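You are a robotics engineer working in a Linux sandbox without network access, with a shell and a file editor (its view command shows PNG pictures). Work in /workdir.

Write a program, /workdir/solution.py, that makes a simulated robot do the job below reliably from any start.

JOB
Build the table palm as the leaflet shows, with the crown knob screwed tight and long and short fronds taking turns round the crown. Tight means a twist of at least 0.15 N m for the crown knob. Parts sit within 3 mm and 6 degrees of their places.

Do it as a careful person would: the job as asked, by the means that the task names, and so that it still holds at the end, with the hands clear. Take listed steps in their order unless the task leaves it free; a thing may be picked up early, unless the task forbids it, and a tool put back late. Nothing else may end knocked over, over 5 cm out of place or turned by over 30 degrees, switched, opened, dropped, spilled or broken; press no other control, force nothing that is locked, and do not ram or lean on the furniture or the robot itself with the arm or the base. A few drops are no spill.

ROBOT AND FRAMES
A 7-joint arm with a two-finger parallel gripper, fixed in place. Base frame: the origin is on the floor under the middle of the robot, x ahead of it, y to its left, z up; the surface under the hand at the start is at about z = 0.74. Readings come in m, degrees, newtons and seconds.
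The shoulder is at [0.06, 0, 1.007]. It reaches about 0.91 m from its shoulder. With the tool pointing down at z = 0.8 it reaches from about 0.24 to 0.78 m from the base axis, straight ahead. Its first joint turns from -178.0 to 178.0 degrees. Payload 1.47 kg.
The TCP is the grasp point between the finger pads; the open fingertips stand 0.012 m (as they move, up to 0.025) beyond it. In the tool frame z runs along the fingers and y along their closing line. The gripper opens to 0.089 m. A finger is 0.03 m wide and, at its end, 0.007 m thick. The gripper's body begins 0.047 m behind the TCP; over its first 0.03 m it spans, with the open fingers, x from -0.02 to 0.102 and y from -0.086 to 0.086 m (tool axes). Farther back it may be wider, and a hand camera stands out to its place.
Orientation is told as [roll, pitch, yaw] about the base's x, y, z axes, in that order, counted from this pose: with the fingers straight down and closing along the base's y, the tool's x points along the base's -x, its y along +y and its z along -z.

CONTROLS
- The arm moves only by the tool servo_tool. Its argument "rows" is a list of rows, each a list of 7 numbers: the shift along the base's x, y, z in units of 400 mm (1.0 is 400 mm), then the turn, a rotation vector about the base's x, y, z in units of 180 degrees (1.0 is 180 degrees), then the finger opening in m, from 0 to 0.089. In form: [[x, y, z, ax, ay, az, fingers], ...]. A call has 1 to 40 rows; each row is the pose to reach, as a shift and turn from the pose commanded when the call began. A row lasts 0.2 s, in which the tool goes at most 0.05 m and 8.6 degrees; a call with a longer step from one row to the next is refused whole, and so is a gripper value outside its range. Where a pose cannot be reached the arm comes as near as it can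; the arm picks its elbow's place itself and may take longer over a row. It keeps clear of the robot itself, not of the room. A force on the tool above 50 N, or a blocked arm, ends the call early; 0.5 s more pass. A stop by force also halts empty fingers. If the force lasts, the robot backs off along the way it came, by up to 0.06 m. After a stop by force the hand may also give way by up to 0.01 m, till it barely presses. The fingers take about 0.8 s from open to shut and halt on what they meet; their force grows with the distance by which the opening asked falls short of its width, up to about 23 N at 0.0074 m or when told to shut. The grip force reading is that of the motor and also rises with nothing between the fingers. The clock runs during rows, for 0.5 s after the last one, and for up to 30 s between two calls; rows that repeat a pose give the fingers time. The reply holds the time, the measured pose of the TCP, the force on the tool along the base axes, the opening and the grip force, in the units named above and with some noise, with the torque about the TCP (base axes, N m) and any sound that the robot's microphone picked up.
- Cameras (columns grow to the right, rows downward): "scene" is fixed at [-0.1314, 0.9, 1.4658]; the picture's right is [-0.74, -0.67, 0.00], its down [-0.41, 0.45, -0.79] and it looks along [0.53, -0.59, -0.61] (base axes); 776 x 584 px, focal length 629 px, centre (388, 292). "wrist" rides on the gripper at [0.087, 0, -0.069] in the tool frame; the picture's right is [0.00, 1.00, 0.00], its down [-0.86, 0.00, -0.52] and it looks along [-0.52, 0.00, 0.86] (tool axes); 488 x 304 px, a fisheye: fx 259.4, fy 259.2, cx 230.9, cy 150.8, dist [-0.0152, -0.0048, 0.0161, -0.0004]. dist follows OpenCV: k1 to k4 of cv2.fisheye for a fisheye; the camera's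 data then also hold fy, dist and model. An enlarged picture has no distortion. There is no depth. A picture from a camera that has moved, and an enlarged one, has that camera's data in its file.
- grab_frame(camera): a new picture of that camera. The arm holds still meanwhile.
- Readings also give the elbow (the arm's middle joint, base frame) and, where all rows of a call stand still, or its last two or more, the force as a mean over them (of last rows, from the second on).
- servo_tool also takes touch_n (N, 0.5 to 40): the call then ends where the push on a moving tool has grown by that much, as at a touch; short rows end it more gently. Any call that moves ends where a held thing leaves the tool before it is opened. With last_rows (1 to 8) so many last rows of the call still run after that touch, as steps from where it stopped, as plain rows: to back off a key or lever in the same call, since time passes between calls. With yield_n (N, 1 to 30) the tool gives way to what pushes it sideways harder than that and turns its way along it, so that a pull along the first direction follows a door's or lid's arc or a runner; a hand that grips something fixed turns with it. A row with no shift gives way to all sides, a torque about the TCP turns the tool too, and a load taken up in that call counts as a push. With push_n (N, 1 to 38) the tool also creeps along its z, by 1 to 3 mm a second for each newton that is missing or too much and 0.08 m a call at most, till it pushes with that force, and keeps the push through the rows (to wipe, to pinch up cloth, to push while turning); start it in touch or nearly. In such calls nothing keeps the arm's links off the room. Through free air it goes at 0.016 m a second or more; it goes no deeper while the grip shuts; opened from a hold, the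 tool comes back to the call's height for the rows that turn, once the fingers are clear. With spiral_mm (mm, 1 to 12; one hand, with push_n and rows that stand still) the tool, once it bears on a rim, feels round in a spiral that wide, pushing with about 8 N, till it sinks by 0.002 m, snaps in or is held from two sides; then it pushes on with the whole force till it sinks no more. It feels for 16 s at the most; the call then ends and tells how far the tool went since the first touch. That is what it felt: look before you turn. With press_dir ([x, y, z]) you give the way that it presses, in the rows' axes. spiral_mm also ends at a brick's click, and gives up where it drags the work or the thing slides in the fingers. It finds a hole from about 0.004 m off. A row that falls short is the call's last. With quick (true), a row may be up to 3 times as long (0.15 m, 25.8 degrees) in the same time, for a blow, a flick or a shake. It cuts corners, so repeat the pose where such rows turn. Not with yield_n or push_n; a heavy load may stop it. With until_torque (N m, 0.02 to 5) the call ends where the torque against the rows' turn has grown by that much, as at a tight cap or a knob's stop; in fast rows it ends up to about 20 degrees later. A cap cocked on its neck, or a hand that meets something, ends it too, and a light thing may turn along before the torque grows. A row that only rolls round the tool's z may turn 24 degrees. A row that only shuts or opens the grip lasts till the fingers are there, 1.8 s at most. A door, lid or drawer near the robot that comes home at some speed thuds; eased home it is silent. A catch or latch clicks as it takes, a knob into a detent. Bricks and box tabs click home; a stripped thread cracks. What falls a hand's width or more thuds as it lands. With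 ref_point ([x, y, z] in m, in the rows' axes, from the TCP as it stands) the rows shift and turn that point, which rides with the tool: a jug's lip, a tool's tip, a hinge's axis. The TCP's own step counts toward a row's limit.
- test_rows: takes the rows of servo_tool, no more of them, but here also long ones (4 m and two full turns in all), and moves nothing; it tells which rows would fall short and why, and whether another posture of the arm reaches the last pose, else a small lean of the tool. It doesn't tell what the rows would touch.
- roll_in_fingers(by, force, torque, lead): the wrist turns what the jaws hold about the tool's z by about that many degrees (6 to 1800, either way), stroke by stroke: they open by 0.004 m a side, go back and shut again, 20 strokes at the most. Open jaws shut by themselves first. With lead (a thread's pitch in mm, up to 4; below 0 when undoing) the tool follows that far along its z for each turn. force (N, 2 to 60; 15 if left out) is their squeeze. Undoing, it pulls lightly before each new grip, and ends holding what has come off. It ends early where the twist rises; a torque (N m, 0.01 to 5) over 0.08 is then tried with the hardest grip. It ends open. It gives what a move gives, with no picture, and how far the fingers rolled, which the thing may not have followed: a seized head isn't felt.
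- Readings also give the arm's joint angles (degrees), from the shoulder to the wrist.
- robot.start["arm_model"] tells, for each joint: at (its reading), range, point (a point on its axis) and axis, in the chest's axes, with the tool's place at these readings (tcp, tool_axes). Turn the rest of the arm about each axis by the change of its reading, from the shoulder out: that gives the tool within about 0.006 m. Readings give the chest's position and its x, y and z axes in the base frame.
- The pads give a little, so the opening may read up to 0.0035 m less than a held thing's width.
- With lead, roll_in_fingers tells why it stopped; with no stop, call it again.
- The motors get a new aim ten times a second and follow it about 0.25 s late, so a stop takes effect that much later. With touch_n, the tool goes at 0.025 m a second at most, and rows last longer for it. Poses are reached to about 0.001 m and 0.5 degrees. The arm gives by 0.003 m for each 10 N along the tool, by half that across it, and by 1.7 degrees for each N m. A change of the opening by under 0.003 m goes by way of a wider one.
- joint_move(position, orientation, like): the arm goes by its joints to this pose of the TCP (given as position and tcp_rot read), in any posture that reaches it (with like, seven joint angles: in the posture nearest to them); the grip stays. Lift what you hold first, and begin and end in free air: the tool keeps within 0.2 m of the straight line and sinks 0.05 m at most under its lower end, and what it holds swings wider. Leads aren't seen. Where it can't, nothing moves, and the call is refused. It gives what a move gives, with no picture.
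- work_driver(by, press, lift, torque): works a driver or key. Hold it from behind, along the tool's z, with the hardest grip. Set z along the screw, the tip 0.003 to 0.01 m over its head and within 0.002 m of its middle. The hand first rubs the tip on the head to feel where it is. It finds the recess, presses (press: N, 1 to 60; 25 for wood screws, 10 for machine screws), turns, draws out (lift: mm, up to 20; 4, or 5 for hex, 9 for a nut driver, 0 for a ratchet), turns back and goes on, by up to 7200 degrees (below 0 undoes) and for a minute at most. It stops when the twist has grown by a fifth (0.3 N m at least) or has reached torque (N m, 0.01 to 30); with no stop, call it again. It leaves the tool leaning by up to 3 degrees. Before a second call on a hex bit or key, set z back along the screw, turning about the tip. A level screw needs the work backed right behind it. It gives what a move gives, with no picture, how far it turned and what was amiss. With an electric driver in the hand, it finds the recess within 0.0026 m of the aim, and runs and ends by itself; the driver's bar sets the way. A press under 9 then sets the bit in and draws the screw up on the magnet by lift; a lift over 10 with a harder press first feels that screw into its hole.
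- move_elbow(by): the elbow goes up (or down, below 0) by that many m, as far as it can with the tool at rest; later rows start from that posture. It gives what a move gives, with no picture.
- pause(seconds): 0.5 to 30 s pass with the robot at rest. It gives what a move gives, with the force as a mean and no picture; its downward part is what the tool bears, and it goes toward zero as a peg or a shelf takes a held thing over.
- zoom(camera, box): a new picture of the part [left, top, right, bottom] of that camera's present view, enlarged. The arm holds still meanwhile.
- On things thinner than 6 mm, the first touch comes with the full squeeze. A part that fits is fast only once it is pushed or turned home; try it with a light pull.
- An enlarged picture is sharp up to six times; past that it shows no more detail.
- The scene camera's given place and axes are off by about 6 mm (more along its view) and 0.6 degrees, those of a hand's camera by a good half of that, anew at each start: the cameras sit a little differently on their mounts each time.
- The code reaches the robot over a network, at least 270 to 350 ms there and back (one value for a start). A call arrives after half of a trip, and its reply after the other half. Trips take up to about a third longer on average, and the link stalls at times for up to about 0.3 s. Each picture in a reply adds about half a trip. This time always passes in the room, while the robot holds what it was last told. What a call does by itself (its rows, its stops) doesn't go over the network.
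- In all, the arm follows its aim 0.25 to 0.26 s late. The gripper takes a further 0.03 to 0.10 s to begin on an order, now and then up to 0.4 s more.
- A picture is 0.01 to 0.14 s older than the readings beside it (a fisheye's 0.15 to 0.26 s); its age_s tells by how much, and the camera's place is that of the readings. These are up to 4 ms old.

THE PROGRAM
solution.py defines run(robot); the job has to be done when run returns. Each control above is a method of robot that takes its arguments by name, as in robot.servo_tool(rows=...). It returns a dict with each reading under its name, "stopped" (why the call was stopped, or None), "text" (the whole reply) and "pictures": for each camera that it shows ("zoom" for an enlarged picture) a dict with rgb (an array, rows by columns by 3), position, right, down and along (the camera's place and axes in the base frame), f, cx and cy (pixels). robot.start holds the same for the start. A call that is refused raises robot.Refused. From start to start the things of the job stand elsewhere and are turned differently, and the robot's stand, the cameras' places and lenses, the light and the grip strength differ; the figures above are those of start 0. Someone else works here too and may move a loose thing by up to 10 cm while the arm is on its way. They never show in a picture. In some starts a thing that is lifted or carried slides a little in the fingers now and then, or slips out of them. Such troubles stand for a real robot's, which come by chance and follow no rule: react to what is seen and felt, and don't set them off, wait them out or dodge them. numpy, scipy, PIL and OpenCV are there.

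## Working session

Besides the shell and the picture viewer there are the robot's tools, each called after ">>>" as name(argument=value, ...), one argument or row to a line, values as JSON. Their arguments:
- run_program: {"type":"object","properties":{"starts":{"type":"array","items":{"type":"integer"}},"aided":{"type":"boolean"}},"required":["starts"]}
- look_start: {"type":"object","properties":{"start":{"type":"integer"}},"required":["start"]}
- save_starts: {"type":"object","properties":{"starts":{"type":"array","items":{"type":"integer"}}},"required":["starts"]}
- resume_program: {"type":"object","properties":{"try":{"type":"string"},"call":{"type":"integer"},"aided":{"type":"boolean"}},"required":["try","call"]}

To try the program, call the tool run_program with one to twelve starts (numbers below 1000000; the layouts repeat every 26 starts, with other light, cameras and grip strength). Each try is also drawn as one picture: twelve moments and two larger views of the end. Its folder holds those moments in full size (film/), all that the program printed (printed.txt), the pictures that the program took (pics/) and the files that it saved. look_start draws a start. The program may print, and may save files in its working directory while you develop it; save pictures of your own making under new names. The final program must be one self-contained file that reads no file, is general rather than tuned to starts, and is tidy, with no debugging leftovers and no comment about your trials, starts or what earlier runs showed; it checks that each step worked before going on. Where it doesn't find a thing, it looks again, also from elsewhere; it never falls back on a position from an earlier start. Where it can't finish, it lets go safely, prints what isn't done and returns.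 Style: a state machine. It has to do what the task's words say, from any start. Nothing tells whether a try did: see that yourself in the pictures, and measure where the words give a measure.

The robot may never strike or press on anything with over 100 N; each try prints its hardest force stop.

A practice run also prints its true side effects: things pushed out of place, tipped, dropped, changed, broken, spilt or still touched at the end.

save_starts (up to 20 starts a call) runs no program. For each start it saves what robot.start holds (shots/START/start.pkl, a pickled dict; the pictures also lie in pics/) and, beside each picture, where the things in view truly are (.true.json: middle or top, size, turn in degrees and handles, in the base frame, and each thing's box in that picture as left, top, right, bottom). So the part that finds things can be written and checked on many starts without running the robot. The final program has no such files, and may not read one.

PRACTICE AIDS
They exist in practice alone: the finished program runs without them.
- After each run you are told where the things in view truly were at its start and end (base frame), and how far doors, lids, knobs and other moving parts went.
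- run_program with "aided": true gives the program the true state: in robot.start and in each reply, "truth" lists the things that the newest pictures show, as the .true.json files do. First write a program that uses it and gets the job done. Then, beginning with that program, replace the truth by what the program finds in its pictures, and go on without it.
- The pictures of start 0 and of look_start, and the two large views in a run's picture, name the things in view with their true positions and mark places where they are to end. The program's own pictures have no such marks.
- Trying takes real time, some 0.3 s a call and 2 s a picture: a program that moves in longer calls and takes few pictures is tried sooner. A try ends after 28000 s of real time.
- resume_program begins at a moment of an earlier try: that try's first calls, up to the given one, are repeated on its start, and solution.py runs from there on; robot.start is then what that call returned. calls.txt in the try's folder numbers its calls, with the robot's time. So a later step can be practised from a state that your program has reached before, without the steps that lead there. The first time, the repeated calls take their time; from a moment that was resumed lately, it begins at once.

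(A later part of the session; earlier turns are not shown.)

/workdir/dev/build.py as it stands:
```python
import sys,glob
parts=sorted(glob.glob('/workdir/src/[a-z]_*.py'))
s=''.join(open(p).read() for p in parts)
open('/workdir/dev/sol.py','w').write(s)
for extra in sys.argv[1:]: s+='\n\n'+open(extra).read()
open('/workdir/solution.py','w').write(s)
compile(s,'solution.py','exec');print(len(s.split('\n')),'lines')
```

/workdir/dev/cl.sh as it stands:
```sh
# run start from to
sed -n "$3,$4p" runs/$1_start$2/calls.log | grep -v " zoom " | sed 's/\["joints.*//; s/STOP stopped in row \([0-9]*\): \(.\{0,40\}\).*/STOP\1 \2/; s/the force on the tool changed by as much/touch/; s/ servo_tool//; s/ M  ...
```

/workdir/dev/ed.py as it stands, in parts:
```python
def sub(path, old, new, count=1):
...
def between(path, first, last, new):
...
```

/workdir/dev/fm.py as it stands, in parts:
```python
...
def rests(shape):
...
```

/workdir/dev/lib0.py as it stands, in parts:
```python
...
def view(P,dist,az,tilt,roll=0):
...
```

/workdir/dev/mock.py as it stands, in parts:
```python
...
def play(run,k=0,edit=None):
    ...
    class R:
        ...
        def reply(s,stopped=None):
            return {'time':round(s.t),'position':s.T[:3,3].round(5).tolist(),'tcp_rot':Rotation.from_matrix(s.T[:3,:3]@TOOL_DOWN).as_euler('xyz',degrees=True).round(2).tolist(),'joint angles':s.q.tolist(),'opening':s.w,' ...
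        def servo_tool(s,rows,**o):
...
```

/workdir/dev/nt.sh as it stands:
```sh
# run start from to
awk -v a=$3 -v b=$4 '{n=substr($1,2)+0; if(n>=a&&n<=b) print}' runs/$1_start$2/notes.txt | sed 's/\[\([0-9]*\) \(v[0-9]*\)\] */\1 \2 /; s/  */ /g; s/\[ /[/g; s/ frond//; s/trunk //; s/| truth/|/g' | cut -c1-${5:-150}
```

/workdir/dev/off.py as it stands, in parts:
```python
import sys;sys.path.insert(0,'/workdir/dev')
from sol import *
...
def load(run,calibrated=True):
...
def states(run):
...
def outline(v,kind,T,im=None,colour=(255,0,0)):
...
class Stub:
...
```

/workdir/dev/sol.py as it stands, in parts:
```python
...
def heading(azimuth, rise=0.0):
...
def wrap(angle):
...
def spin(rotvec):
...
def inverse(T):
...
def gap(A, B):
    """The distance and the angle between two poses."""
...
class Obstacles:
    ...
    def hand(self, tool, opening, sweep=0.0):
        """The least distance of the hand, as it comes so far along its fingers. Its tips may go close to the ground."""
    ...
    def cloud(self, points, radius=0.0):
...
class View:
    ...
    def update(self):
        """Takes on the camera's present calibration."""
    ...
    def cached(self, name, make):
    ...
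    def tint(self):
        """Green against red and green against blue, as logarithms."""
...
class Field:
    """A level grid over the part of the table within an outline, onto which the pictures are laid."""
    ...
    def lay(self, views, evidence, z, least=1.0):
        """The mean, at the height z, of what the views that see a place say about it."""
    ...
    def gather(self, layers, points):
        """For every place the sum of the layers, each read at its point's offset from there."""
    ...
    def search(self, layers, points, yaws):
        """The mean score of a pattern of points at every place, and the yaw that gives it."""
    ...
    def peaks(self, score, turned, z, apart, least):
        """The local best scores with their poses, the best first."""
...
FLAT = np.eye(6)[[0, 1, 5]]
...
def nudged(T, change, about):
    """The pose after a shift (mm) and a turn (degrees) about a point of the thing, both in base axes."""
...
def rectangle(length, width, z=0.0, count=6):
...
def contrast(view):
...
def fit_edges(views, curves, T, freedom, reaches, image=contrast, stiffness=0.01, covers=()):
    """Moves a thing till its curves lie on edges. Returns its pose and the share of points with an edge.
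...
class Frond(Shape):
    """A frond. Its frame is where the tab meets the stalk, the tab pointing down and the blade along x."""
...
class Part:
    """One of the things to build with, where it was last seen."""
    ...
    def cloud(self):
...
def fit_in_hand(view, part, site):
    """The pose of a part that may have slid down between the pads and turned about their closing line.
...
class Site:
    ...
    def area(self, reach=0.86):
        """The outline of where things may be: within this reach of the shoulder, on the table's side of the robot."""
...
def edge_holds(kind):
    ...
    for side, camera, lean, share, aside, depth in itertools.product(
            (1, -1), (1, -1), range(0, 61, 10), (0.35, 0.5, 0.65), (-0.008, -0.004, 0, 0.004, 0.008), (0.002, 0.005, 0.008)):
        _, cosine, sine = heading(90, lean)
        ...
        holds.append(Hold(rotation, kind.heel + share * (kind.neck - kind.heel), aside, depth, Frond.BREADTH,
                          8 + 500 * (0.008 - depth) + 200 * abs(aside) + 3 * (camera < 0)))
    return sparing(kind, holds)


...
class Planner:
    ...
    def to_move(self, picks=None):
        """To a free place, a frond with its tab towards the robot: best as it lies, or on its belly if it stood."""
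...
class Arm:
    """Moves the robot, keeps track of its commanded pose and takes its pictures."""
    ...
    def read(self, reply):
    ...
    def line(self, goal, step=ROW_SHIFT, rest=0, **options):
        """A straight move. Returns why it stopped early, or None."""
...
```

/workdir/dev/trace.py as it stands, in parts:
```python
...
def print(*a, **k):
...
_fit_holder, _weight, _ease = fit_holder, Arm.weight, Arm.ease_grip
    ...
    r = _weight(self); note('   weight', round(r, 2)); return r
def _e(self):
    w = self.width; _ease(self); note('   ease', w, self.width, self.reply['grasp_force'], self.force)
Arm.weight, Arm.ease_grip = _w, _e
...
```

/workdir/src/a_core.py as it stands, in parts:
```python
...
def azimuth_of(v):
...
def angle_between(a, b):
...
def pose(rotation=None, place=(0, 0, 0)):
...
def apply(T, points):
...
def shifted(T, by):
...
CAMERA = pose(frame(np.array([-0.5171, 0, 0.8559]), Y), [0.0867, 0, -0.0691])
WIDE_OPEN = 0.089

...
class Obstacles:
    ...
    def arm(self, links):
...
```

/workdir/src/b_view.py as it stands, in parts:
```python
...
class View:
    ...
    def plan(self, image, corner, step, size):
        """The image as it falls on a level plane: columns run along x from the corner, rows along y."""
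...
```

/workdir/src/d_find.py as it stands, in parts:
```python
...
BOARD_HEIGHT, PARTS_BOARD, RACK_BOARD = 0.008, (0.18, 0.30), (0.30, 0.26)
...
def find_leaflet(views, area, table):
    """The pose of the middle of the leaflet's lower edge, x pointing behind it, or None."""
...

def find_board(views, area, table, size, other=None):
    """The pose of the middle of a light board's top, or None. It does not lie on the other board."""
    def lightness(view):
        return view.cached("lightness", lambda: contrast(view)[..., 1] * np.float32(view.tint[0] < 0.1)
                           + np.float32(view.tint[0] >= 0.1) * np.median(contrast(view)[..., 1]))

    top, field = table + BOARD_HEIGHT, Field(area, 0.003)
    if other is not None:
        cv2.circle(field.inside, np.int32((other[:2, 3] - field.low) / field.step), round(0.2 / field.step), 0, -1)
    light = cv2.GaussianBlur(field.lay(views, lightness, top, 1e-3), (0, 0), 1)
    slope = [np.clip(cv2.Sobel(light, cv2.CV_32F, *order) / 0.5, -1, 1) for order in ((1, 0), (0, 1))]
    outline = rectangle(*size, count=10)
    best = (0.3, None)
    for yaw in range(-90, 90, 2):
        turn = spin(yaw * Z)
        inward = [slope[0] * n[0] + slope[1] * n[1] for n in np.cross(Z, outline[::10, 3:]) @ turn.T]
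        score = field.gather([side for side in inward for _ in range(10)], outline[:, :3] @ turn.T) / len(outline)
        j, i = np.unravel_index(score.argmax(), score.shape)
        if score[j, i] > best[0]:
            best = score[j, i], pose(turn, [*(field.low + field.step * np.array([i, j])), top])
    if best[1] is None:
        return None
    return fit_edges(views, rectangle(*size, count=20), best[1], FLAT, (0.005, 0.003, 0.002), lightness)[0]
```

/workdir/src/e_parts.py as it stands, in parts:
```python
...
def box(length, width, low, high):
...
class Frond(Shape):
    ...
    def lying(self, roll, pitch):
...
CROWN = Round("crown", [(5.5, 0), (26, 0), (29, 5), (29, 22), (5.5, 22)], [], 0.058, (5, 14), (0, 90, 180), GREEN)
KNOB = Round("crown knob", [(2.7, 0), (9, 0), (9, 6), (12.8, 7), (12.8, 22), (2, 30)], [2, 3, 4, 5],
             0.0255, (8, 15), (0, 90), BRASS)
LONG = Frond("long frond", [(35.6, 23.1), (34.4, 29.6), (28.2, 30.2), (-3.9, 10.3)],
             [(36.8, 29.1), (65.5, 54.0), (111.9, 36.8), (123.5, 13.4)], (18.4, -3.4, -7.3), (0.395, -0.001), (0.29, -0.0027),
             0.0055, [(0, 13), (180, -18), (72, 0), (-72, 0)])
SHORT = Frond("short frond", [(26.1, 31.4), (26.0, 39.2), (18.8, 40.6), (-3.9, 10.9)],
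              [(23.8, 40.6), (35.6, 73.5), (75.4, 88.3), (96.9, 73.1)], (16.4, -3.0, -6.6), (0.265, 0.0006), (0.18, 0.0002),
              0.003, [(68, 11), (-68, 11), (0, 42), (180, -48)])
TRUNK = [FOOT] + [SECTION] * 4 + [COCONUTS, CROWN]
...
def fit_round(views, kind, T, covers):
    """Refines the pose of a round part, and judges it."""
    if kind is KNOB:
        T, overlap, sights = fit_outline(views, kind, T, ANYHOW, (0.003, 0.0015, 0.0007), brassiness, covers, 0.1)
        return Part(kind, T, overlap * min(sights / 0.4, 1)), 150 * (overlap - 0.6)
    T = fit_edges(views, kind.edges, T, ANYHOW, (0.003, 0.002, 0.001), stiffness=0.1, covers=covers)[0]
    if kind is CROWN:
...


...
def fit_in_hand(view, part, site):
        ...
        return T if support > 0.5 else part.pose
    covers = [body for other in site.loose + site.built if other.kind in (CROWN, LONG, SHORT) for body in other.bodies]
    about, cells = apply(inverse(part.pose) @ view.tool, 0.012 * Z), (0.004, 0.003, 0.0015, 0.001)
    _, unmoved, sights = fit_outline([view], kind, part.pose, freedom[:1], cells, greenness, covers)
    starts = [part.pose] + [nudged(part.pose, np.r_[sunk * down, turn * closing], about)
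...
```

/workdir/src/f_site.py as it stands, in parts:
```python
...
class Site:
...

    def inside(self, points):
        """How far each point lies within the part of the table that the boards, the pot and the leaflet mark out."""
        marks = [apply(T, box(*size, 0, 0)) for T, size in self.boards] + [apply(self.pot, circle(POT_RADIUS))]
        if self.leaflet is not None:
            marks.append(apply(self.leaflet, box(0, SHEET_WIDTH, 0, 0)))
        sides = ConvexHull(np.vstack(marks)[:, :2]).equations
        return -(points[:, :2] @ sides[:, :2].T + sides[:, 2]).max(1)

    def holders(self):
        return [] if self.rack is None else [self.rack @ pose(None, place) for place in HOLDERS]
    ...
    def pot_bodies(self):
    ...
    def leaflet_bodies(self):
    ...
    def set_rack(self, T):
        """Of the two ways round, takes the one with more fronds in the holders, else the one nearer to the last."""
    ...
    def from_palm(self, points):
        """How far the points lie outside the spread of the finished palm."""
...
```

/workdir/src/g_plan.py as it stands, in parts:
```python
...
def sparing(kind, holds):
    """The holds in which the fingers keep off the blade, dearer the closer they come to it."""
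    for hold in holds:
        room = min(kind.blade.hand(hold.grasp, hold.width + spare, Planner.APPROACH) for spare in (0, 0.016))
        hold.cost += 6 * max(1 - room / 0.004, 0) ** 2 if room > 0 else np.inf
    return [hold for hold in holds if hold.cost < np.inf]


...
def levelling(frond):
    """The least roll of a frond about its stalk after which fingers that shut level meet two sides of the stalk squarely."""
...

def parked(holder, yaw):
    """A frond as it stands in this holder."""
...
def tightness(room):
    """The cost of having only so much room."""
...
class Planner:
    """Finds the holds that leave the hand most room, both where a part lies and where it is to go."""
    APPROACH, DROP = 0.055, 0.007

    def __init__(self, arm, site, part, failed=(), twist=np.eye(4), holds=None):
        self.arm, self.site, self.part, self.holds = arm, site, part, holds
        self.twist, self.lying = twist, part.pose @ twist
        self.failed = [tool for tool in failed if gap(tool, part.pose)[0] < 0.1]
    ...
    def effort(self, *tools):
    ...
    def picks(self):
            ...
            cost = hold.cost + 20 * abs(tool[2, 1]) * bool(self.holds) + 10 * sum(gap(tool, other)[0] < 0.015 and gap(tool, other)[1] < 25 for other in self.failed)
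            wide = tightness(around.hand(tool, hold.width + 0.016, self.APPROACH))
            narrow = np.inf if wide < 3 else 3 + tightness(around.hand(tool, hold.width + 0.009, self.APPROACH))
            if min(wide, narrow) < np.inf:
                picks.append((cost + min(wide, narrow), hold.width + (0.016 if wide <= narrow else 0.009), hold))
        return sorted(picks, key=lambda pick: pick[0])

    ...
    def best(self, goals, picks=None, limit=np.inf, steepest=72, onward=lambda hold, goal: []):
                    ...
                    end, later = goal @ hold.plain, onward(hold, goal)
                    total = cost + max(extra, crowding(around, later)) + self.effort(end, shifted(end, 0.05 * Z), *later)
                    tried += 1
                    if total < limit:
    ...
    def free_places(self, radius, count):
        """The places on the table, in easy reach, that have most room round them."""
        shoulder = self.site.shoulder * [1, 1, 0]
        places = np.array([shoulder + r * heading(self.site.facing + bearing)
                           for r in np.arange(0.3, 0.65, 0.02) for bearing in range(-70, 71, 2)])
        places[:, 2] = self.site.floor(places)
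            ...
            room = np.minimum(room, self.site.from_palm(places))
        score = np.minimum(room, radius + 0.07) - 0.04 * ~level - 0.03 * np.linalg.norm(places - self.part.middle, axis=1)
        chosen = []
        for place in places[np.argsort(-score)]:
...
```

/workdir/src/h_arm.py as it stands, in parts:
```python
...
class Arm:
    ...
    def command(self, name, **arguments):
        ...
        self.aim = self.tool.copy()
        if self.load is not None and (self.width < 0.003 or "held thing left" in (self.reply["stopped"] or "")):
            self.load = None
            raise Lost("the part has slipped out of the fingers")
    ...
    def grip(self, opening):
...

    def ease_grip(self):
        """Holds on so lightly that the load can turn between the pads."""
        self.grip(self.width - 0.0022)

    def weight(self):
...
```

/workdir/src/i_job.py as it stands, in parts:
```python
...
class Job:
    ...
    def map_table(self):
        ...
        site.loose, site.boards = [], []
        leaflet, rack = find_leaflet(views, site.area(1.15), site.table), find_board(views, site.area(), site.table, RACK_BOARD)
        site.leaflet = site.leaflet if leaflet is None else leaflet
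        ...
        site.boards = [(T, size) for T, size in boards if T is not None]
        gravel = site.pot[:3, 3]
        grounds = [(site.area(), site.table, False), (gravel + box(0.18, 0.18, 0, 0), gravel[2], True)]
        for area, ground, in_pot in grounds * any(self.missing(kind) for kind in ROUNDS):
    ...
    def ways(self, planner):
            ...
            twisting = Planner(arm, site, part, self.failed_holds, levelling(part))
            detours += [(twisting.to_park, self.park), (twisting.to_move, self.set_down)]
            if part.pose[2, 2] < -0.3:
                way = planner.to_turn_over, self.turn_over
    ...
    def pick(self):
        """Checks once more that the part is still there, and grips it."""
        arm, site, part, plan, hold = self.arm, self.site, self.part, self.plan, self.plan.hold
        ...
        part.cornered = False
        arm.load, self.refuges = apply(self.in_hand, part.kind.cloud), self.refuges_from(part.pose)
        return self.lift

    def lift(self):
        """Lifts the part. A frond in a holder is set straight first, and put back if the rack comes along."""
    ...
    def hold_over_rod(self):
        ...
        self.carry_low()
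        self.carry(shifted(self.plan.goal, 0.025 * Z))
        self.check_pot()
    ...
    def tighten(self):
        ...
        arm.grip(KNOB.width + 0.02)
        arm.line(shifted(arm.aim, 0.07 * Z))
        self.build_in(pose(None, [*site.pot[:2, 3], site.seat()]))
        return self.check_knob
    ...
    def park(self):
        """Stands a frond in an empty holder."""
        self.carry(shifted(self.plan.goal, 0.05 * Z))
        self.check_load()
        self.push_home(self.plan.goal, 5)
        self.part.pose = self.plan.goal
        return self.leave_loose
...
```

View /tmp/o.png

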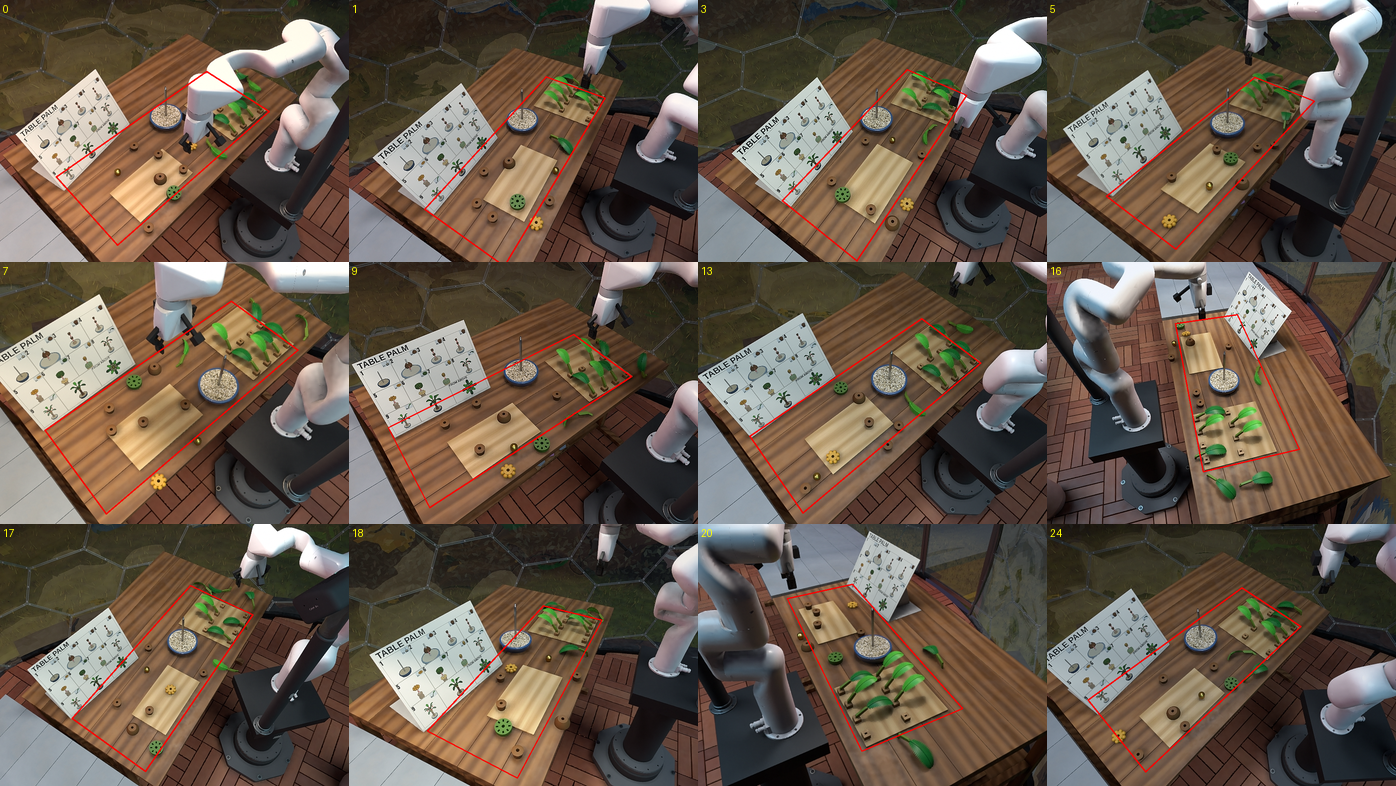

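```bash
cd /workdir && export OMP_NUM_THREADS=1 && cp -r src /tmp/src_027 && cat dev/ed.py && cat > /tmp/e1.py <<'EOF'
import sys;sys.path.insert(0,'/workdir/dev')
from ed import *
p='/workdir/src/d_find.py';s=open(p).read()
s=s[:s.index('def find_board(')]+'''def lightness(view):
    return view.cached("lightness", lambda: np.where(view.tint[0] < 0.1, contrast(view)[..., 1], np.median(contrast(view)[..., 1])))


def guess_boards(field, light, size, top):
    """Scores and poses of the light rectangles of this size, in a picture laid onto the field."""
    slope = [np.clip(cv2.Sobel(light, cv2.CV_32F, *order) / 0.5, -1, 1) for order in ((1, 0), (0, 1))]
    outline, (best, turned) = rectangle(*size, count=10), np.zeros((2, *light.shape), np.float32)
    for yaw in range(-90, 90, 2):
        turn = spin(yaw * Z)
        inward = [slope[0] * n[0] + slope[1] * n[1] for n in np.cross(Z, outline[::10, 3:]) @ turn.T]
        score = field.gather([side for side in inward for _ in range(10)], outline[:, :3] @ turn.T) / len(outline)
        turned[score > best] = yaw
        np.maximum(best, score, out=best)
    return field.peaks(best, turned, top, 0.1, 0.3)


def find_boards(views, area, table):
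    """The poses of the tops of the rack and of the parts board, which lie apart. None stands for one that is not in sight."""
    top, field, sizes = table + BOARD_HEIGHT, Field(area, 0.003), (RACK_BOARD, PARTS_BOARD)
    light = cv2.GaussianBlur(field.lay(views, lightness, top, 1e-3), (0, 0), 1)
    racks, boards = (guess_boards(field, light, size, top) + [(0.0, None)] for size in sizes)
    _, *found = max(((a + b, rack, board) for (a, rack), (b, board) in itertools.product(racks, boards)
                     if rack is None or board is None or gap(rack, board)[0] > 0.2), key=lambda pair: pair[0])
    return [None if T is None else fit_edges(views, rectangle(*size, count=20), T, FLAT, (0.005, 0.003, 0.002), lightness)[0]
            for T, size in zip(found, sizes)]
'''
open(p,'w').write(s)
EOF
python /tmp/e1.py; python dev/build.py; cat > /tmp/tb.py <<'EOF'
import sys;sys.path.insert(0,'/workdir/dev')
from off import *
import os,sol
for run in sys.argv[1:]:
    V,st,cam=load(run);S=states(run);out=[]
    M=[(i,x) for i,x in enumerate(S) if x['name']=='map_table']
    for i,s in M[:1]+M[1:][-2:]:
        a=[x for x in S[:i] if x['name']=='survey'][-1]['view'];views=[v for v in V[a:s['view']] if v.tag=='survey'];site=s['site']
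        top,field=site.table+BOARD_HEIGHT,Field(site.area(),0.003);R=spin(site.facing*Z)
        light = cv2.GaussianBlur(field.lay(views, lightness, top, 1e-3), (0, 0), 1)
        print(run[9:],s['call'],' | '.join(' '.join(f"{q:.2f}({(T[:3,3]@R)[0]*100:.0f},{(T[:3,3]@R)[1]*100:.0f})" for q,T in guess_boards(field,light,size,top)[:3]) for size in (RACK_BOARD,PARTS_BOARD)),flush=True)
        for v in views: v.update()
    del V
EOF
(python /tmp/tb.py 027_start23 027_start24 027_start25 027_start40 019_start78 019_start80 019_start82 > /tmp/a.txt &); python /tmp/tb.py 027_start43 027_start47 027_start48 027_start69 019_start84 019_start85 019_start87 019_start89; sleep 3; cat /tmp/a.txt
```

```text
def sub(path, old, new, count=1):
    path='/workdir/src/'+path if '/' not in path else path
    s=open(path).read()
    assert old in s, (path, old[:70])
    open(path,'w').write(s.replace(old,new,count))
def between(path, first, last, new):
    path='/workdir/src/'+path if '/' not in path else path
    s=open(path).read();a=s.index(first);b=s.index(last,a)
    open(path,'w').write(s[:a]+new+s[b:])
2639 lines
43 88 1.29(51,-20) 1.23(42,32) 0.84(44,53) | 1.41(46,32) 0.97(51,-24) 0.87(44,57)
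47 100 1.32(51,-16) 1.16(42,37) 0.82(41,55) | 1.33(46,37) 1.01(51,-20) 0.83(49,-39)
48 95 0.96(46,-11) 0.82(38,41) 0.70(35,-31) | 0.99(42,42) 0.84(35,-34) 0.78(54,-34)
48 1637 0.94(45,-11) 0.81(38,41) 0.67(50,60) | 1.00(42,42) 0.78(35,-34) 0.75(54,-34)
48 1709 0.93(45,-11) 0.84(38,41) 0.67(50,61) | 1.00(42,42) 0.70(75,-51) 0.68(54,-34)
69 81 1.28(51,-20) 1.22(42,32) 0.82(44,53) | 1.41(46,32) 0.94(51,-24) 0.84(44,57)
84 64 0.94(47,-1) 0.85(36,53) 0.74(41,-20) | 1.00(40,52) 0.80(54,-23) 0.70(48,-4)
85 58 0.87(41,-16) 0.82(32,36) 0.67(44,56) | 1.00(36,36) 0.70(41,-18) 0.69(59,62)
87 60 0.99(51,-7) 0.83(43,46) 0.74(44,68) | 1.00(47,46) 0.76(51,-11) 0.70(58,-30)
89 68 0.86(44,-16) 0.71(33,37) 0.64(33,58) | 0.99(37,38) 0.72(49,-39) 0.62(33,62)
23 149 1.23(56,-19) 1.12(47,32) 0.70(48,54) | 1.34(51,32) 0.91(56,-22) 0.77(48,57)
23 1193 1.28(56,-19) 1.21(47,32) 0.81(49,53) | 1.41(51,32) 0.99(56,-22) 0.74(48,57)
23 1240 1.23(56,-19) 1.20(47,32) 0.74(48,54) | 1.41(51,32) 0.98(56,-22) 0.74(16,-33)
24 77 1.25(56,-10) 1.18(47,42) 0.87(48,63) | 1.37(51,42) 0.86(56,-14) 0.78(64,-33)
24 142 1.27(56,-10) 1.21(47,42) 0.83(48,63) | 1.36(51,42) 0.90(56,-14) 0.78(64,-33)
25 97 0.96(41,-6) 0.87(31,47) 0.69(32,68) | 0.97(35,47) 0.76(53,-28) 0.75(42,-10)
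40 157 1.21(43,21) 1.18(52,-35) 0.79(45,43) | 1.37(47,21) 0.89(52,-30) 0.78(44,47)
40 824 1.23(43,21) 1.19(52,-35) 0.80(45,43) | 1.41(47,21) 0.91(52,-30) 0.83(46,-55)
40 878 1.29(43,21) 1.18(52,-35) 0.90(45,43) | 1.41(47,21) 0.92(52,-30) 0.82(44,46)
```

```bash
cd /workdir && export OMP_NUM_THREADS=1 && cat > /tmp/e2.py <<'EOF'
import sys;sys.path.insert(0,'/workdir/dev')
from ed import *
sub('d_find.py','''    slope = [np.clip(cv2.Sobel(light, cv2.CV_32F, *order) / 0.5, -1, 1) for order in ((1, 0), (0, 1))]
''','''    slope = [cv2.Sobel(light, cv2.CV_32F, *order, scale=2) for order in ((1, 0), (0, 1))]
''')
sub('d_find.py','''inward = [slope[0] * n[0] + slope[1] * n[1] for n in np.cross(Z, outline[::10, 3:]) @ turn.T]''',
 '''inward = [np.clip(slope[0] * x + slope[1] * y, -1, 1) for x, y, _ in np.float32(np.cross(Z, outline[::10, 3:]) @ turn.T)]''')
between('i_job.py','        leaflet, rack = find_leaflet(','        gravel = site.pot[:3, 3]\n','''        leaflet, (rack, board) = find_leaflet(views, site.area(1.15), site.table), find_boards(views, site.area(), site.table)
        site.leaflet = site.leaflet if leaflet is None else leaflet
        if rack is not None:
            site.set_rack(rack)
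        site.boards = [(T, size) for T, size in ((site.rack, RACK_BOARD), (board, PARTS_BOARD)) if T is not None]
''')
sub('i_job.py','grounds = [(site.area(), site.table, False)','grounds = [(site.area(0.95), site.table, False)')
between('f_site.py','    def inside(self','    def holders(self','''    def inside(self, points):
        """How far each point lies within the rectangle of the table that the boards, the pot and the leaflet mark out."""
        marks = np.vstack([apply(T, box(*size, 0, 0)) for T, size in self.boards] + self.pot_bodies() + self.leaflet_bodies())
        marks, points = (places @ spin(self.facing * Z)[:, :2] for places in (marks, points))
        return np.minimum(points - marks.min(0), marks.max(0) - points).min(1)

''')
sub('g_plan.py','''        """The places on the table, in easy reach, that have most room round them."""''','''        """The places on the table, in easy reach, that have most room round them; best not beyond the palm."""''')
sub('g_plan.py','''        score = np.minimum(room, radius + 0.07) - 0.04 * ~level - 0.03 * np.linalg.norm(places - self.part.middle, axis=1)
''','''        passing = self.site.from_palm(np.linspace(self.part.middle, places, 20))
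        beyond = passing.min(0) < min(passing[0, 0] - 0.02, 0.03)
        score = (np.minimum(room, radius + 0.07) - 0.04 * ~level - 0.05 * beyond
                 - 0.03 * np.linalg.norm(places - self.part.middle, axis=1))
''')
sub('g_plan.py','for r in np.arange(0.3, 0.65, 0.02)','for r in np.arange(0.3, 0.71, 0.02)')
sub('g_plan.py','''                    total = cost + max(extra, crowding(around, later)) + self.effort(end, shifted(end, 0.05 * Z), *later)
''','''                    over = shifted(end, (self.OVER_ROD if self.part.kind is KNOB else 0.05) * Z)
                    total = cost + max(extra, crowding(around, later)) + self.effort(end, over, *later)
''')
sub('g_plan.py','APPROACH, DROP = 0.055, 0.007','APPROACH, DROP, OVER_ROD = 0.055, 0.007, 0.025')
sub('i_job.py','self.carry(shifted(self.plan.goal, 0.025 * Z))','self.carry(shifted(self.plan.goal, Planner.OVER_ROD * Z))')
sub('i_job.py','''        arm.line(shifted(arm.aim, 0.07 * Z))
        self.build_in(pose(None''','''        arm.line(shifted(arm.aim, 0.045 * Z))
        self.build_in(pose(None''')
sub('e_parts.py','''    covers = [body for other in site.loose + site.built if other.kind in (CROWN, LONG, SHORT) for body in other.bodies]
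''','''    covers = [body for other in site.loose + site.built if other.kind in (CROWN, LONG, SHORT) for body in other.bodies]
    covers += [body for body in part.bodies if np.linalg.norm(body.mean(0) - view.eye) < NEAREST_SIGHT]
''')
sub('a_core.py','WIDE_OPEN = 0.089','NEAREST_SIGHT, WIDE_OPEN = 0.05, 0.089')
EOF
python /tmp/e2.py; python dev/build.py; sed -n 1,98p src/b_view.py | grep -n "def draw" -A16; grep -n "def fit_outline" -A52 src/c_fit.py
```

```text
2641 lines
67:    def draw(self, hulls, grow=0):
68-        """A mask of what these convex bodies cover."""
69-        mask = np.zeros(self.size[::-1], np.uint8)
70-        if len(hulls):
71-            points, ends = np.vstack(hulls), np.cumsum([0] + [len(hull) for hull in hulls])
72-            pixels = self.project(points).clip(-9999, 9999).round().astype(np.int32)
73-            ahead = np.maximum.reduceat((points - self.eye) @ self.pose[:3, 2], ends[:-1]) > 0.01
74-            for first, last in zip(ends[:-1][ahead], ends[1:][ahead]):
75-                cv2.fillConvexPoly(mask, cv2.convexHull(pixels[first:last]), 1)
76-        return cv2.dilate(mask, np.ones((2 * grow + 1,) * 2, np.uint8)) > 0
77-
78-    @property
79-    def rgb(self):
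80-        return cv2.GaussianBlur(self.raw.astype(np.float32), (0, 0), 0.6) * self.camera.gains
81-
82-    @property
83-    def free(self):
191:def fit_outline(views, shape, T, freedom, cells, image, covers=(), stiffness=0.02, about=None):
192-    """Moves a thing till its outline matches an image of each view, in ever finer cells.
193-
194-    Returns its pose, the overlap (0 to 1) of outline and image, and how many whole views of it there are.
195-    """
196-    about = shape.middle if about is None else about
197-    lever = np.linalg.norm(np.ptp(shape.points, axis=0)) / 3
198-    masks = [np.float32(view.lit * ~view.draw(covers, 1)) for view in views]
199-    start, change, windows = T, np.zeros(len(freedom)), []
200-    for cell in cells:
201-        steps = 0.4 * cell * np.abs(freedom) @ np.repeat([1000, np.degrees(1 / lever)], 3)
202-        windows = [Window(view, shape, T, cell, image(view), mask) for view, mask in zip(views, masks)]
203-
204-        def misses(x):
205-            moved = nudged(start, x @ freedom, about)
206-            return np.concatenate([window.misses(moved) for window in windows])
207-
208-        for _ in range(5):
209-            for window in windows:
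210-                window.watch(T)
211-            if sum(window.band.sum() for window in windows) < 20:
212-                return T, 0.0, 0.0
213-            miss = misses(change)
214-            J = np.column_stack([(misses(change + step) - misses(change - step)) / 2 for step in np.diag(steps)]) / steps
215-            weight = 1 / (1 + (miss / 0.5) ** 2)
216-            step = -np.linalg.solve(J.T @ (J * weight[:, None]) + np.diag(stiffness + 0.02 / steps ** 2),
217-                                    J.T @ (weight * miss) + stiffness * change)
218-            size = np.abs(step / steps).max()
219-            change = change + step * min(1.3, 6 / max(size, 1e-9))
220-            T = nudged(start, change @ freedom, about)
221-            if size < 0.2:
222-                break
223-    common = either = sights = 0.0
224-    for window in windows:
225-        window.watch(T)
226-        drawn = window.render(T)
227-        common += np.minimum(drawn, window.seen)[window.band].sum()
228-        either += np.maximum(drawn, window.seen)[window.band].sum()
229-        sights += drawn[window.band].sum() / max(drawn.sum(), 1)
230-    return T, common / max(either, 1), sights
```

```bash
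cd /workdir && export OMP_NUM_THREADS=1 && cat > /tmp/e3.py <<'EOF'
import sys;sys.path.insert(0,'/workdir/dev')
from ed import *
sub('e_parts.py','''    covers += [body for body in part.bodies if np.linalg.norm(body.mean(0) - view.eye) < NEAREST_SIGHT]
''','''    covers += filter(len, [part.cloud[np.linalg.norm(part.cloud - view.eye, axis=1) < NEAREST_SIGHT]])
''')
sub('g_plan.py','(1, -1), (1, -1), range(0, 61, 10), (0.35','(1, -1), (1, -1), range(-60, 61, 10), (0.35')
sub('g_plan.py','8 + 500 * (0.008 - depth) + 200 * abs(aside) + 3 * (camera < 0)))','8 + 500 * (0.008 - depth) + 200 * abs(aside) + 3 * (camera < 0) + 3 * (lean < 0)))')
EOF
python /tmp/e3.py; python dev/build.py; cat > /tmp/ih.py <<'EOF'
import sys;sys.path.insert(0,'/workdir/dev')
from off import *
import sol
for run in sys.argv[1:]:
    V,st,cam=load(run);S=states(run)
    for i,s in enumerate(S[:-1]):
        if s['name'] in('park','plant') and S[i+1]['view']>s['view']:
            v=V[S[i+1]['view']-1];p=Part(s['part'].kind,v.tool@s['in_hand']);near=(np.linalg.norm(p.cloud-v.eye,axis=1)<0.05).mean()
            if near==0: continue
            out=[]
            for sol.NEAREST_SIGHT in (0,0.05):
                try: T=fit_in_hand(v,p,s['site']);out.append((round(float(np.linalg.norm(apply(T,-0.018*Z)-apply(p.pose,-0.018*Z)))*1000,1),round(float(gap(T,p.pose)[1]),1)))
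                except Trouble: out.append('TROUBLE')
            print(run[9:],s['call'],s['name'],p.kind.name,round(near,2),out,flush=True)
EOF
(python /tmp/ih.py 027_start25 027_start23 027_start43 027_start47 027_start48 027_start69 > /tmp/a.txt 2>&1 &)
cat > /tmp/far.py <<'EOF'
import sys;sys.path.insert(0,'/workdir/dev')
from off import *
run='027_start48';st=pickle.load(open(f'/workdir/runs/{run}/start.pkl','rb'));S=states(run)
s=[x for x in S if x['name']=='choose'][-1];site=s['site'];arm=Arm(Stub(st));rng=np.random.default_rng(0)
def tw(p,yaw): return inverse(p.pose)@nudged(p.pose,np.r_[0,0,0,0,0,yaw],(p.kind.heel+p.kind.neck)/2)
def test(p):
    site.loose=[p];t=time.process_time();r=[]
    for yaw in (0,30,-30):
        pl=Planner(arm,site,p,(),tw(p,yaw)).to_move();r.append(pl and round(pl.cost))
        if pl: break
    return r,round(time.process_time()-t)
print(site.loose[0].middle,test(site.loose[0]))
for r in (0.78,0.84,0.9):
    for kind,k in ((SHORT,0),(LONG,0),(LONG,1)):
        print(r,kind.name,k,[test(Part(kind,pose(spin(yaw*Z),site.shoulder*[1,1,0]+r*heading(-15)+site.table*Z)@kind.rests[k])) for yaw in range(0,360,45)],flush=True)
EOF
timeout 500 python /tmp/far.py | sed 's/None/-/g'; cat /tmp/a.txt
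```

```text
2641 lines
[ 0.8929 -0.0281  0.7478] ([-, -, -], 10)
0.78 short frond 0 [([34], 6), ([17], 2), ([16], 2), ([18], 3), ([19], 4), ([21], 4), ([-, -, 21], 17), ([-, -, -], 20)]
0.78 long frond 0 [([1], 3), ([5], 10), ([-, 7], 18), ([9], 8), ([7], 9), ([-, -, 6], 28), ([-, 5], 18), ([3], 4)]
0.78 long frond 1 [([6], 3), ([8], 5), ([-, 8], 12), ([10], 6), ([7], 5), ([-, -, 8], 18), ([-, 9], 12), ([7], 4)]
0.84 short frond 0 [([-, 26], 12), ([25], 5), ([26], 6), ([-, -, -], 19), ([45], 7), ([-, -, 22], 19), ([-, -, -], 20), ([-, -, -], 18)]
25 530 park short frond 0.44 ['TROUBLE', (0.0, 0.0)]
25 534 park short frond 0.44 ['TROUBLE', (0.0, 0.0)]
25 959 park short frond 0.1 [(0.0, 0.0), (0.0, 0.0)]
25 1087 park short frond 0.43 [(1.1, 1.7), (5.8, 8.2)]
25 1125 plant short frond 0.28 [(1.7, 2.0), (0.0, 0.0)]
43 839 park short frond 0.08 [(0.0, 0.0), (0.0, 0.0)]
43 985 park short frond 0.06 [(0.0, 0.0), (0.0, 0.0)]
47 474 park short frond 0.33 [(0.0, 0.0), (0.0, 0.0)]
47 769 plant short frond 0.2 [(0.0, 0.0), (0.0, 0.0)]
47 954 park short frond 0.09 [(0.0, 0.0), (0.0, 0.0)]
48 522 park short frond 0.06 [(0.0, 0.0), (0.0, 0.0)]
48 1023 park short frond 0.16 [(0.0, 0.0), (0.0, 0.0)]
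69 768 park short frond 0.06 [(0.0, 0.0), (0.0, 0.0)]
69 901 park short frond 0.08 [(0.0, 0.0), (0.0, 0.0)]
```

```bash
cd /workdir && export OMP_NUM_THREADS=1 && cat > /tmp/e4.py <<'EOF'
import sys;sys.path.insert(0,'/workdir/dev')
from ed import *
sub('e_parts.py','''    covers += filter(len, [part.cloud[np.linalg.norm(part.cloud - view.eye, axis=1) < NEAREST_SIGHT]])
''','')
sub('e_parts.py','''    if kind is KNOB:
        return part.pose
    if kind in TRUNK:
        T, support = fit_edges([view], kind.hole''','''    if kind is KNOB or too_near(part.cloud, view.eye) > 0.25:
        return part.pose
    if kind in TRUNK:
        T, support = fit_edges([view], kind.hole''')
sub('a_core.py','''NEAREST_SIGHT, WIDE_OPEN = 0.05, 0.089

''','''WIDE_OPEN = 0.089


def too_near(points, eye):
    """The share of the points that are too near to the wrist camera to show in its picture."""
    return (np.linalg.norm(points - eye, axis=1) < 0.05).mean()

''')
sub('g_plan.py','''    """The holds in which the fingers keep off the blade, dearer the closer they come to it."""''','''    """The holds in which the hand keeps off the blade, dearer the closer the fingers or the camera come to it."""''')
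sub('g_plan.py','''        hold.cost += 6 * max(1 - room / 0.004, 0) ** 2 if room > 0 else np.inf
''','''        hold.cost += 6 * max(1 - room / 0.004, 0) ** 2 if room > 0 else np.inf
        hold.cost += 3 * (too_near(kind.cloud, apply(hold.grasp, CAMERA[:3, 3])) > 0.2)
''')
EOF
python /tmp/e4.py; python dev/build.py; cat > /tmp/far2.py <<'EOF'
import sys;sys.path.insert(0,'/workdir/dev')
from off import *
run='027_start48';st=pickle.load(open(f'/workdir/runs/{run}/start.pkl','rb'));S=states(run)
s=[x for x in S if x['name']=='choose'][-1];site=s['site'];arm=Arm(Stub(st));p=site.loose[0]
def tw(p,yaw): return inverse(p.pose)@nudged(p.pose,np.r_[0,0,0,0,0,yaw],(p.kind.heel+p.kind.neck)/2)
print(apply(p.pose,p.kind.heel),apply(p.pose,p.kind.neck),apply(p.pose,p.kind.tip))
for name,t in [(y,tw(p,y)) for y in (0,30,-30)]+[('lev',levelling(p))]+[(f'lev{y}',tw(p,y)@levelling(p)) for y in (30,-30)]:
    P=Planner(arm,site,p,(),t);d={}
    for c,o,h in P.picks:
        T=P.lying@h.grasp;k=(round(azimuth_of(T[:3,2])),round(angle_between(T[:3,2],-Z)))
        if k not in d or d[k][1]==np.inf and d[k][2]<3: d[k]=(round(c),np.round(P.effort_to_pick(h)),d.get(k,(0,0,0))[2]+1)
    print(name,len(P.picks),' '.join(f'{k}:{v[0]},{v[1]}' for k,v in sorted(d.items())))
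EOF
timeout 100 python /tmp/far2.py
```

```text
2646 lines
[ 0.8601 -0.0722  0.749 ] [ 0.87   -0.0334  0.7562] [0.9218 0.0295 0.7524]
0 128 (-170, 27):17,inf (-151, 31):20,inf (-138, 38):29,inf (-128, 45):31,inf (107, 47):35,inf (116, 40):33,inf (128, 33):28,inf (146, 28):19,inf (168, 26):15,inf
30 128 (-162, 26):15,inf (-140, 27):17,inf (-121, 31):20,inf (-108, 38):29,inf (-98, 45):31,inf (137, 47):35,inf (146, 40):33,inf (158, 33):28,inf (176, 28):19,inf
-30 128 (-168, 38):29,inf (-158, 45):31,inf (77, 47):35,inf (86, 40):33,inf (98, 33):28,inf (116, 28):19,inf (138, 26):15,inf (160, 27):17,inf (179, 31):20,inf
lev 616 (-104, 10):10,inf (-104, 20):11,inf (-104, 30):12,inf (-104, 40):15,inf (76, 0):10,inf (76, 10):10,inf (76, 20):14,inf (76, 30):15,inf (76, 40):15,inf (76, 50):15,inf (76, 60):14,inf (76, 70):27,inf
lev30 616 (-74, 10):10,inf (-74, 20):11,inf (-74, 30):12,inf (-74, 40):15,inf (106, 0):10,inf (106, 10):10,inf (106, 20):14,inf (106, 30):15,inf (106, 40):15,inf (106, 50):15,inf (106, 60):14,inf (106, 70):27,inf
lev-30 616 (-134, 10):10,inf (-134, 20):11,inf (-134, 30):12,inf (-134, 40):15,inf (46, 0):10,inf (46, 10):10,inf (46, 20):14,inf (46, 30):15,inf (46, 40):15,7.0 (46, 50):14,4.0 (46, 60):14,4.0 (46, 70):25,4.0
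```

```bash
cd /workdir && bash dev/nt.sh 027 43 425 480 150 | grep "plan\|width\|!!\|refit"; bash dev/cl.sh 027 43 440 443 120; echo; bash dev/nt.sh 027 47 855 960 150 | grep "plan \|width\|!!\|refit"; bash dev/cl.sh 027 47 871 874 120;  bash dev/cl.sh 027 47 908 911 120
```

```text
430 v74 plan park cost 22.8 tilt 38/58 tip [11. -4. 19.] x [0.4 0.6 0.6] goal [485.5 37. 766.1] yaw45 tilt0.0
435 v75 refit q0.95 moved 0.5 [185.4 194.6 735. ] yaw22 tilt56.8
440 v75 width 0.0147
443 v75 !! lift Trouble the short has rolled between the fingers
461 v77 refit q0.93 moved 2.9 [96.4 509.3 757. ] yaw31 tilt67.7
470 v79 refit q0.95 moved 0.7 [348.6 175.8 766.9] yaw45 tilt3.9
470 v79 plan plant cost 7.3 tilt 4/0 tip [12. 0. 6.] x [1. 0. 0.] goal [408.1 421.2 950.1] yaw33 tilt0.0
473 v80 refit q0.95 moved 0.0 [348.5 175.8 766.9] yaw45 tilt3.9
478 v80 width 0.008
440 pick {2} t 880.8 [0.1959,0.2222,0.7688] [1.2,-22.6,-114.1] F [0.53,0.01,0.94] w 0.0147 28.3 J [52,2,9,152,-5,49,-2] 
441 lift {1} t 882.0 [0.1957,0.2229,0.7722] [1.2,-22.6,-114.1] F [-0.3,-0.8,0.1] w 0.0147 27.9 J [52,1,9,152,-4,50,-2]  
442 lift {5} t 883.9 [0.1958,0.2231,0.7967] [1.2,-22.7,-114.1] F [-0.2,-0.4,-0.2] w 0.0147 27.6 J [52,-3,9,151,-3,55,-3]
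443 lift {1} t 885.0 [0.1963,0.2232,0.8222] [1.2,-22.6,-114.1] F [-0.4,0.1,-0.4] w 0.0147 27.7 J [52,-7,9,150,-2,60,-4] 

861 v136 plan park cost 19.8 tilt 30/66 tip [12. -2. 21.] x [0.5 -0.5 0.7] goal [362.7 163.3 766.5] yaw-135 tilt0.0
866 v137 refit q0.91 moved 0.2 [89.9 541.9 757.1] yaw117 tilt70.9
871 v137 width 0.0148
874 v137 !! lift Trouble the short has rolled between the fingers
887 v139 refit q0.93 moved 4.1 [91.9 539.4 757.6] yaw114 tilt67.2
898 v141 plan park cost 29.7 tilt 33/66 tip [12. -2. 21.] x [0.5 -0.5 0.7] goal [362.9 163.7 766.5] yaw-135 tilt0.0
903 v142 refit q0.91 moved 0.1 [91.9 539.5 757.7] yaw115 tilt67.9
908 v142 width 0.0147
911 v142 !! lift Trouble the short has rolled between the fingers
927 v144 refit q0.92 moved 8.0 [94.9 538.5 755.9] yaw110 tilt69.0
941 v146 plan park cost 77.8 tilt 30/66 tip [9. 0. 17.] x [0.5 -0.5 0.7] goal [362.9 163.5 766.5] yaw-135 tilt0.0
946 v147 refit q0.91 moved 0.3 [94.9 538.5 756.2] yaw110 tilt69.7
951 v147 width 0.0127
871 pick {2} t 1506.7 [0.1054,0.57,0.7819] [-2.8,-21.0,-112.0] F [0.08,-0.02,-0.08] w 0.0148 22.4 J [80,48,3,75,6,76,13]
872 lift {1} t 1507.9 [0.1052,0.5697,0.7858] [-2.8,-21.0,-112.0] F [-0.9,-0.2,0.1] w 0.0148 22.5 J [80,48,3,75,6,77,13] 
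873 lift {5} t 1509.6 [0.1056,0.5703,0.8103] [-2.8,-21.0,-112.0] F [-0.7,-0.9,-0.7] w 0.0148 22.9 J [80,46,4,74,6,79,13]
874 lift {1} t 1510.8 [0.1058,0.5716,0.8359] [-2.9,-20.9,-112.0] F [0.1,-0.1,-0.1] w 0.0148 22.7 J [80,45,4,72,6,82,14] 
908 pick {2} t 1567.2 [0.1088,0.5682,0.7831] [-1.3,-21.1,-113.8] F [-0.16,-0.13,0.12] w 0.0147 23.0 J [80,48,3,75,5,77,1
909 lift {1} t 1568.3 [0.1085,0.5681,0.7867] [-1.4,-21.1,-113.8] F [-0.1,-0.6,-0.3] w 0.0147 22.7 J [80,48,3,75,5,77,15]
910 lift {5} t 1570.1 [0.1081,0.5688,0.8117] [-1.4,-21.2,-113.8] F [-0.2,0.0,0.5] w 0.0147 22.4 J [80,46,4,74,5,80,15]  
911 lift {1} t 1571.2 [0.108,0.5691,0.8374] [-1.4,-21.1,-113.8] F [-0.3,0.1,0.6] w 0.0147 22.8 J [80,44,4,73,5,83,16]  
```

```bash
cd /workdir && export OMP_NUM_THREADS=1 && cat > /tmp/e5.py <<'EOF'
import sys;sys.path.insert(0,'/workdir/dev')
from ed import *
sub('g_plan.py','''def parked(holder, yaw):''','''def aligning(frond, shoulder):
    """The levelling of a frond with a swing that brings its stalk more into line with the arm, so that the hand can lean out to it."""
    heel, neck = apply(frond.pose, np.array([frond.kind.heel, frond.kind.neck]))
    swing = np.clip(wrap(2 * (azimuth_of(heel - shoulder) - azimuth_of(neck - heel))) / 2, -35, 35)
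    return inverse(frond.pose) @ nudged(frond.pose, np.r_[0, 0, 0, swing * Z], (frond.kind.heel + frond.kind.neck) / 2) @ levelling(frond)


def parked(holder, yaw):''')
sub('g_plan.py','''twist=np.eye(4), holds=None):
        self.arm, self.site, self.part, self.holds = arm, site, part, holds
''','''twist=np.eye(4), holds=None, spare=0.016):
        self.arm, self.site, self.part, self.holds, self.spare = arm, site, part, holds, spare
''')
sub('g_plan.py','''            wide = tightness(around.hand(tool, hold.width + 0.016, self.APPROACH))
            narrow = np.inf if wide < 3 else 3 + tightness(around.hand(tool, hold.width + 0.009, self.APPROACH))
            if min(wide, narrow) < np.inf:
                picks.append((cost + min(wide, narrow), hold.width + (0.016 if wide <= narrow else 0.009), hold))
''','''            opening = hold.width + self.spare
            wide = tightness(around.hand(tool, opening, self.APPROACH))
            narrow = np.inf if wide < 3 else 3 + tightness(around.hand(tool, opening - 0.007, self.APPROACH))
            if min(wide, narrow) < np.inf:
                picks.append((cost + min(wide, narrow), opening - 0.007 * (narrow < wide), hold))
''')
sub('i_job.py','''            detours += [(twisting.to_park, self.park), (twisting.to_move, self.set_down)]
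''','''            fetching = Planner(arm, site, part, self.failed_holds, aligning(part, site.shoulder), spare=0.032)
            detours += [(twisting.to_park, self.park), (twisting.to_move, self.set_down), (fetching.to_move, self.set_down)]
''')
sub('i_job.py','''        arm.load, self.refuges = apply(self.in_hand, part.kind.cloud), self.refuges_from(part.pose)
''','''        arm.load, self.refuges = apply(self.in_hand, part.kind.cloud), self.refuges_from(part.pose)
        if hold.width == Frond.BREADTH and abs(arm.width - hold.width) < 0.0008:
            arm.ease_grip(0.003)
''')
sub('i_job.py','''        """Checks once more that the part is still there, and grips it."""''','''        """Checks once more that the part is still there, and grips it: a stalk's edges gently, lest it be squeezed out."""''')
sub('i_job.py','''        self.carry(shifted(self.plan.goal, 0.05 * Z))
        self.check_load()
''','''        self.carry(shifted(self.plan.goal, 0.05 * Z))
        self.arm.grip(0.0)
        self.check_load()
''')
sub('h_arm.py','''    def ease_grip(self):
        """Holds on so lightly that the load can turn between the pads."""
        self.grip(self.width - 0.0022)
''','''    def ease_grip(self, squeeze=0.0022):
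        """Holds on lightly; with the usual squeeze so lightly that the load can turn between the pads."""
        self.grip(self.width - squeeze)
''')
sub('h_arm.py','''        if self.load is not None and (self.width < 0.003 or "held thing left" in (self.reply["stopped"] or "")):
''','''        empty = self.width < 0.003 or self.reply["grasp_force"] < 0.8 or "held thing left" in (self.reply["stopped"] or "")
        if self.load is not None and empty:
''')
sub('/workdir/dev/trace.py','''def _e(self):
    w = self.width; _ease(self);''','''def _e(self, *a):
    w = self.width; _ease(self, *a);''')
sub('/workdir/dev/mock.py',"'grasp_force':0,","'grasp_force':9,")
EOF
python /tmp/e5.py; python - <<'EOF'
import glob,re
# least grip force while a load was held with an eased grip
for f in sorted(glob.glob('/workdir/runs/02[0-7]*/notes.txt')):
    E=[int(l[1:].split()[0]) for l in open(f) if '   ease ' in l]
    if not E: continue
    L=open(f.replace('notes.txt','calls.log')).read().split('\n')
    for n in E:
        print(f.split('/')[3][:3]+f.split('start')[1][:-10],[ (m[1],m[2]) for l in L[n-1:n+3] for m in [re.search(r' w 0\.(\S+) (\S+)',l)] if m].__repr__().replace("'",''),end='; ')
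EOF
python dev/build.py dev/dbg.py dev/trace.py; (timeout 280 python dev/mock.py 027_start48 > /tmp/a.txt 2>&1 &); timeout 280 python dev/mock.py 027_start24; sleep 20; cat /tmp/a.txt
```

```text
020104 [(0081, 4.9), (0081, 4.6), (0081, 4.4), (0081, 4.5)]; 020106 [(0081, 7.8), (0081, 7.1), (0081, 7.3), (0081, 7.6)]; 020110 [(0079, 4.5), (0079, 4.3), (0079, 5.2), (0079, 5.3)]; 020111 [(0078, 7.0), (0078, 7.2), (0158, 0.1), (0158, 0.0)]; 020113 [(0079, 5.0), (0079, 5.5), (0079, 5.4), (0194, 0.0)]; 020113 [(0079, 5.6), (0079, 5.2), (0079, 5.4), (0079, 5.4)]; 020113 [(0081, 5.2), (0081, 5.6), (0081, 5.0), (0081, 5.3)]; 020114 [(0078, 6.6), (0078, 7.4), (0078, 7.3), (0078, 7.7)]; 025130 [(0081, 4.3), (0081, 3.9), (0081, 4.6), (0081, 4.4)]; 025132 [(0077, 6.7), (0077, 7.4), (0077, 7.3), (0077, 10.6)]; 025132 [(0081, 7.1), (0081, 6.9), (0081, 7.6), (0081, 7.4)]; 025139 [(0079, 7.2), (0079, 7.3), (0079, 7.1), (0079, 7.8)]; 025139 [(0077, 7.1), (0077, 7.0), (0077, 7.2), (0077, 7.7)]; 025140 [(008, 7.2), (008, 6.4), (008, 7.4), (008, 7.3)]; 02619 [(008, 4.8), (008, 5.3), (008, 5.7), (008, 5.1)]; 02620 [(0081, 5.5), (0085, 4.9), (0085, 5.1), (0169, 0.0)]; 02723 [(0081, 6.8), (0081, 6.6), (0081, 7.1), (0081, 7.9)]; 02725 [(008, 4.6), (008, 5.2), (008, 3.9), (008, 4.8)]; 02725 [(0078, 6.9), (0078, 7.3), (0156, 0.1), (0156, 0.0)]; 02743 [(0082, 5.1), (0082, 4.9), (0082, 4.6), (0082, 4.8)]; 02769 [(0081, 7.7), (0081, 7.4), (0081, 7.1), (0081, 7.6)]; 02769 [(0079, 7.4), (0079, 7.0), (0155, 0.0), (0155, 0.0)]; 02769 [(0082, 7.1), (0082, 6.6), (0164, 0.0), (0164, 0.2)]; 2785 lines
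027_start24 [889 v159] END 14 1318  cpu 129 jm 65 ['park', 'park', 'park', 'park', 'park', 'park', 'park', 'park', 'park', 'park'] [547 v102] !! links inspect 0.0 [-38. -32.  26. 161. -27.  69.  82.]; [560 v104] !! links inspect 0.002 [-59. -33.  -8. 111. -16.  93.  46.]; [888 v159] Not done: short frond, short frond
027_start48 [863 v144] END 16 1358  cpu 119 jm 84 ['park', 'set_down', 'park', 'set_down', 'set_down', 'set_down', 'set_down', 'park'] [521 v93] !! links inspect -0.011 [ -34.  -35.   13.  135.   16.   84. -105.]; [607 v108] !! links inspect_holder -0.003 [-27. -31.  21. 161. -18.  40.  80.]
```

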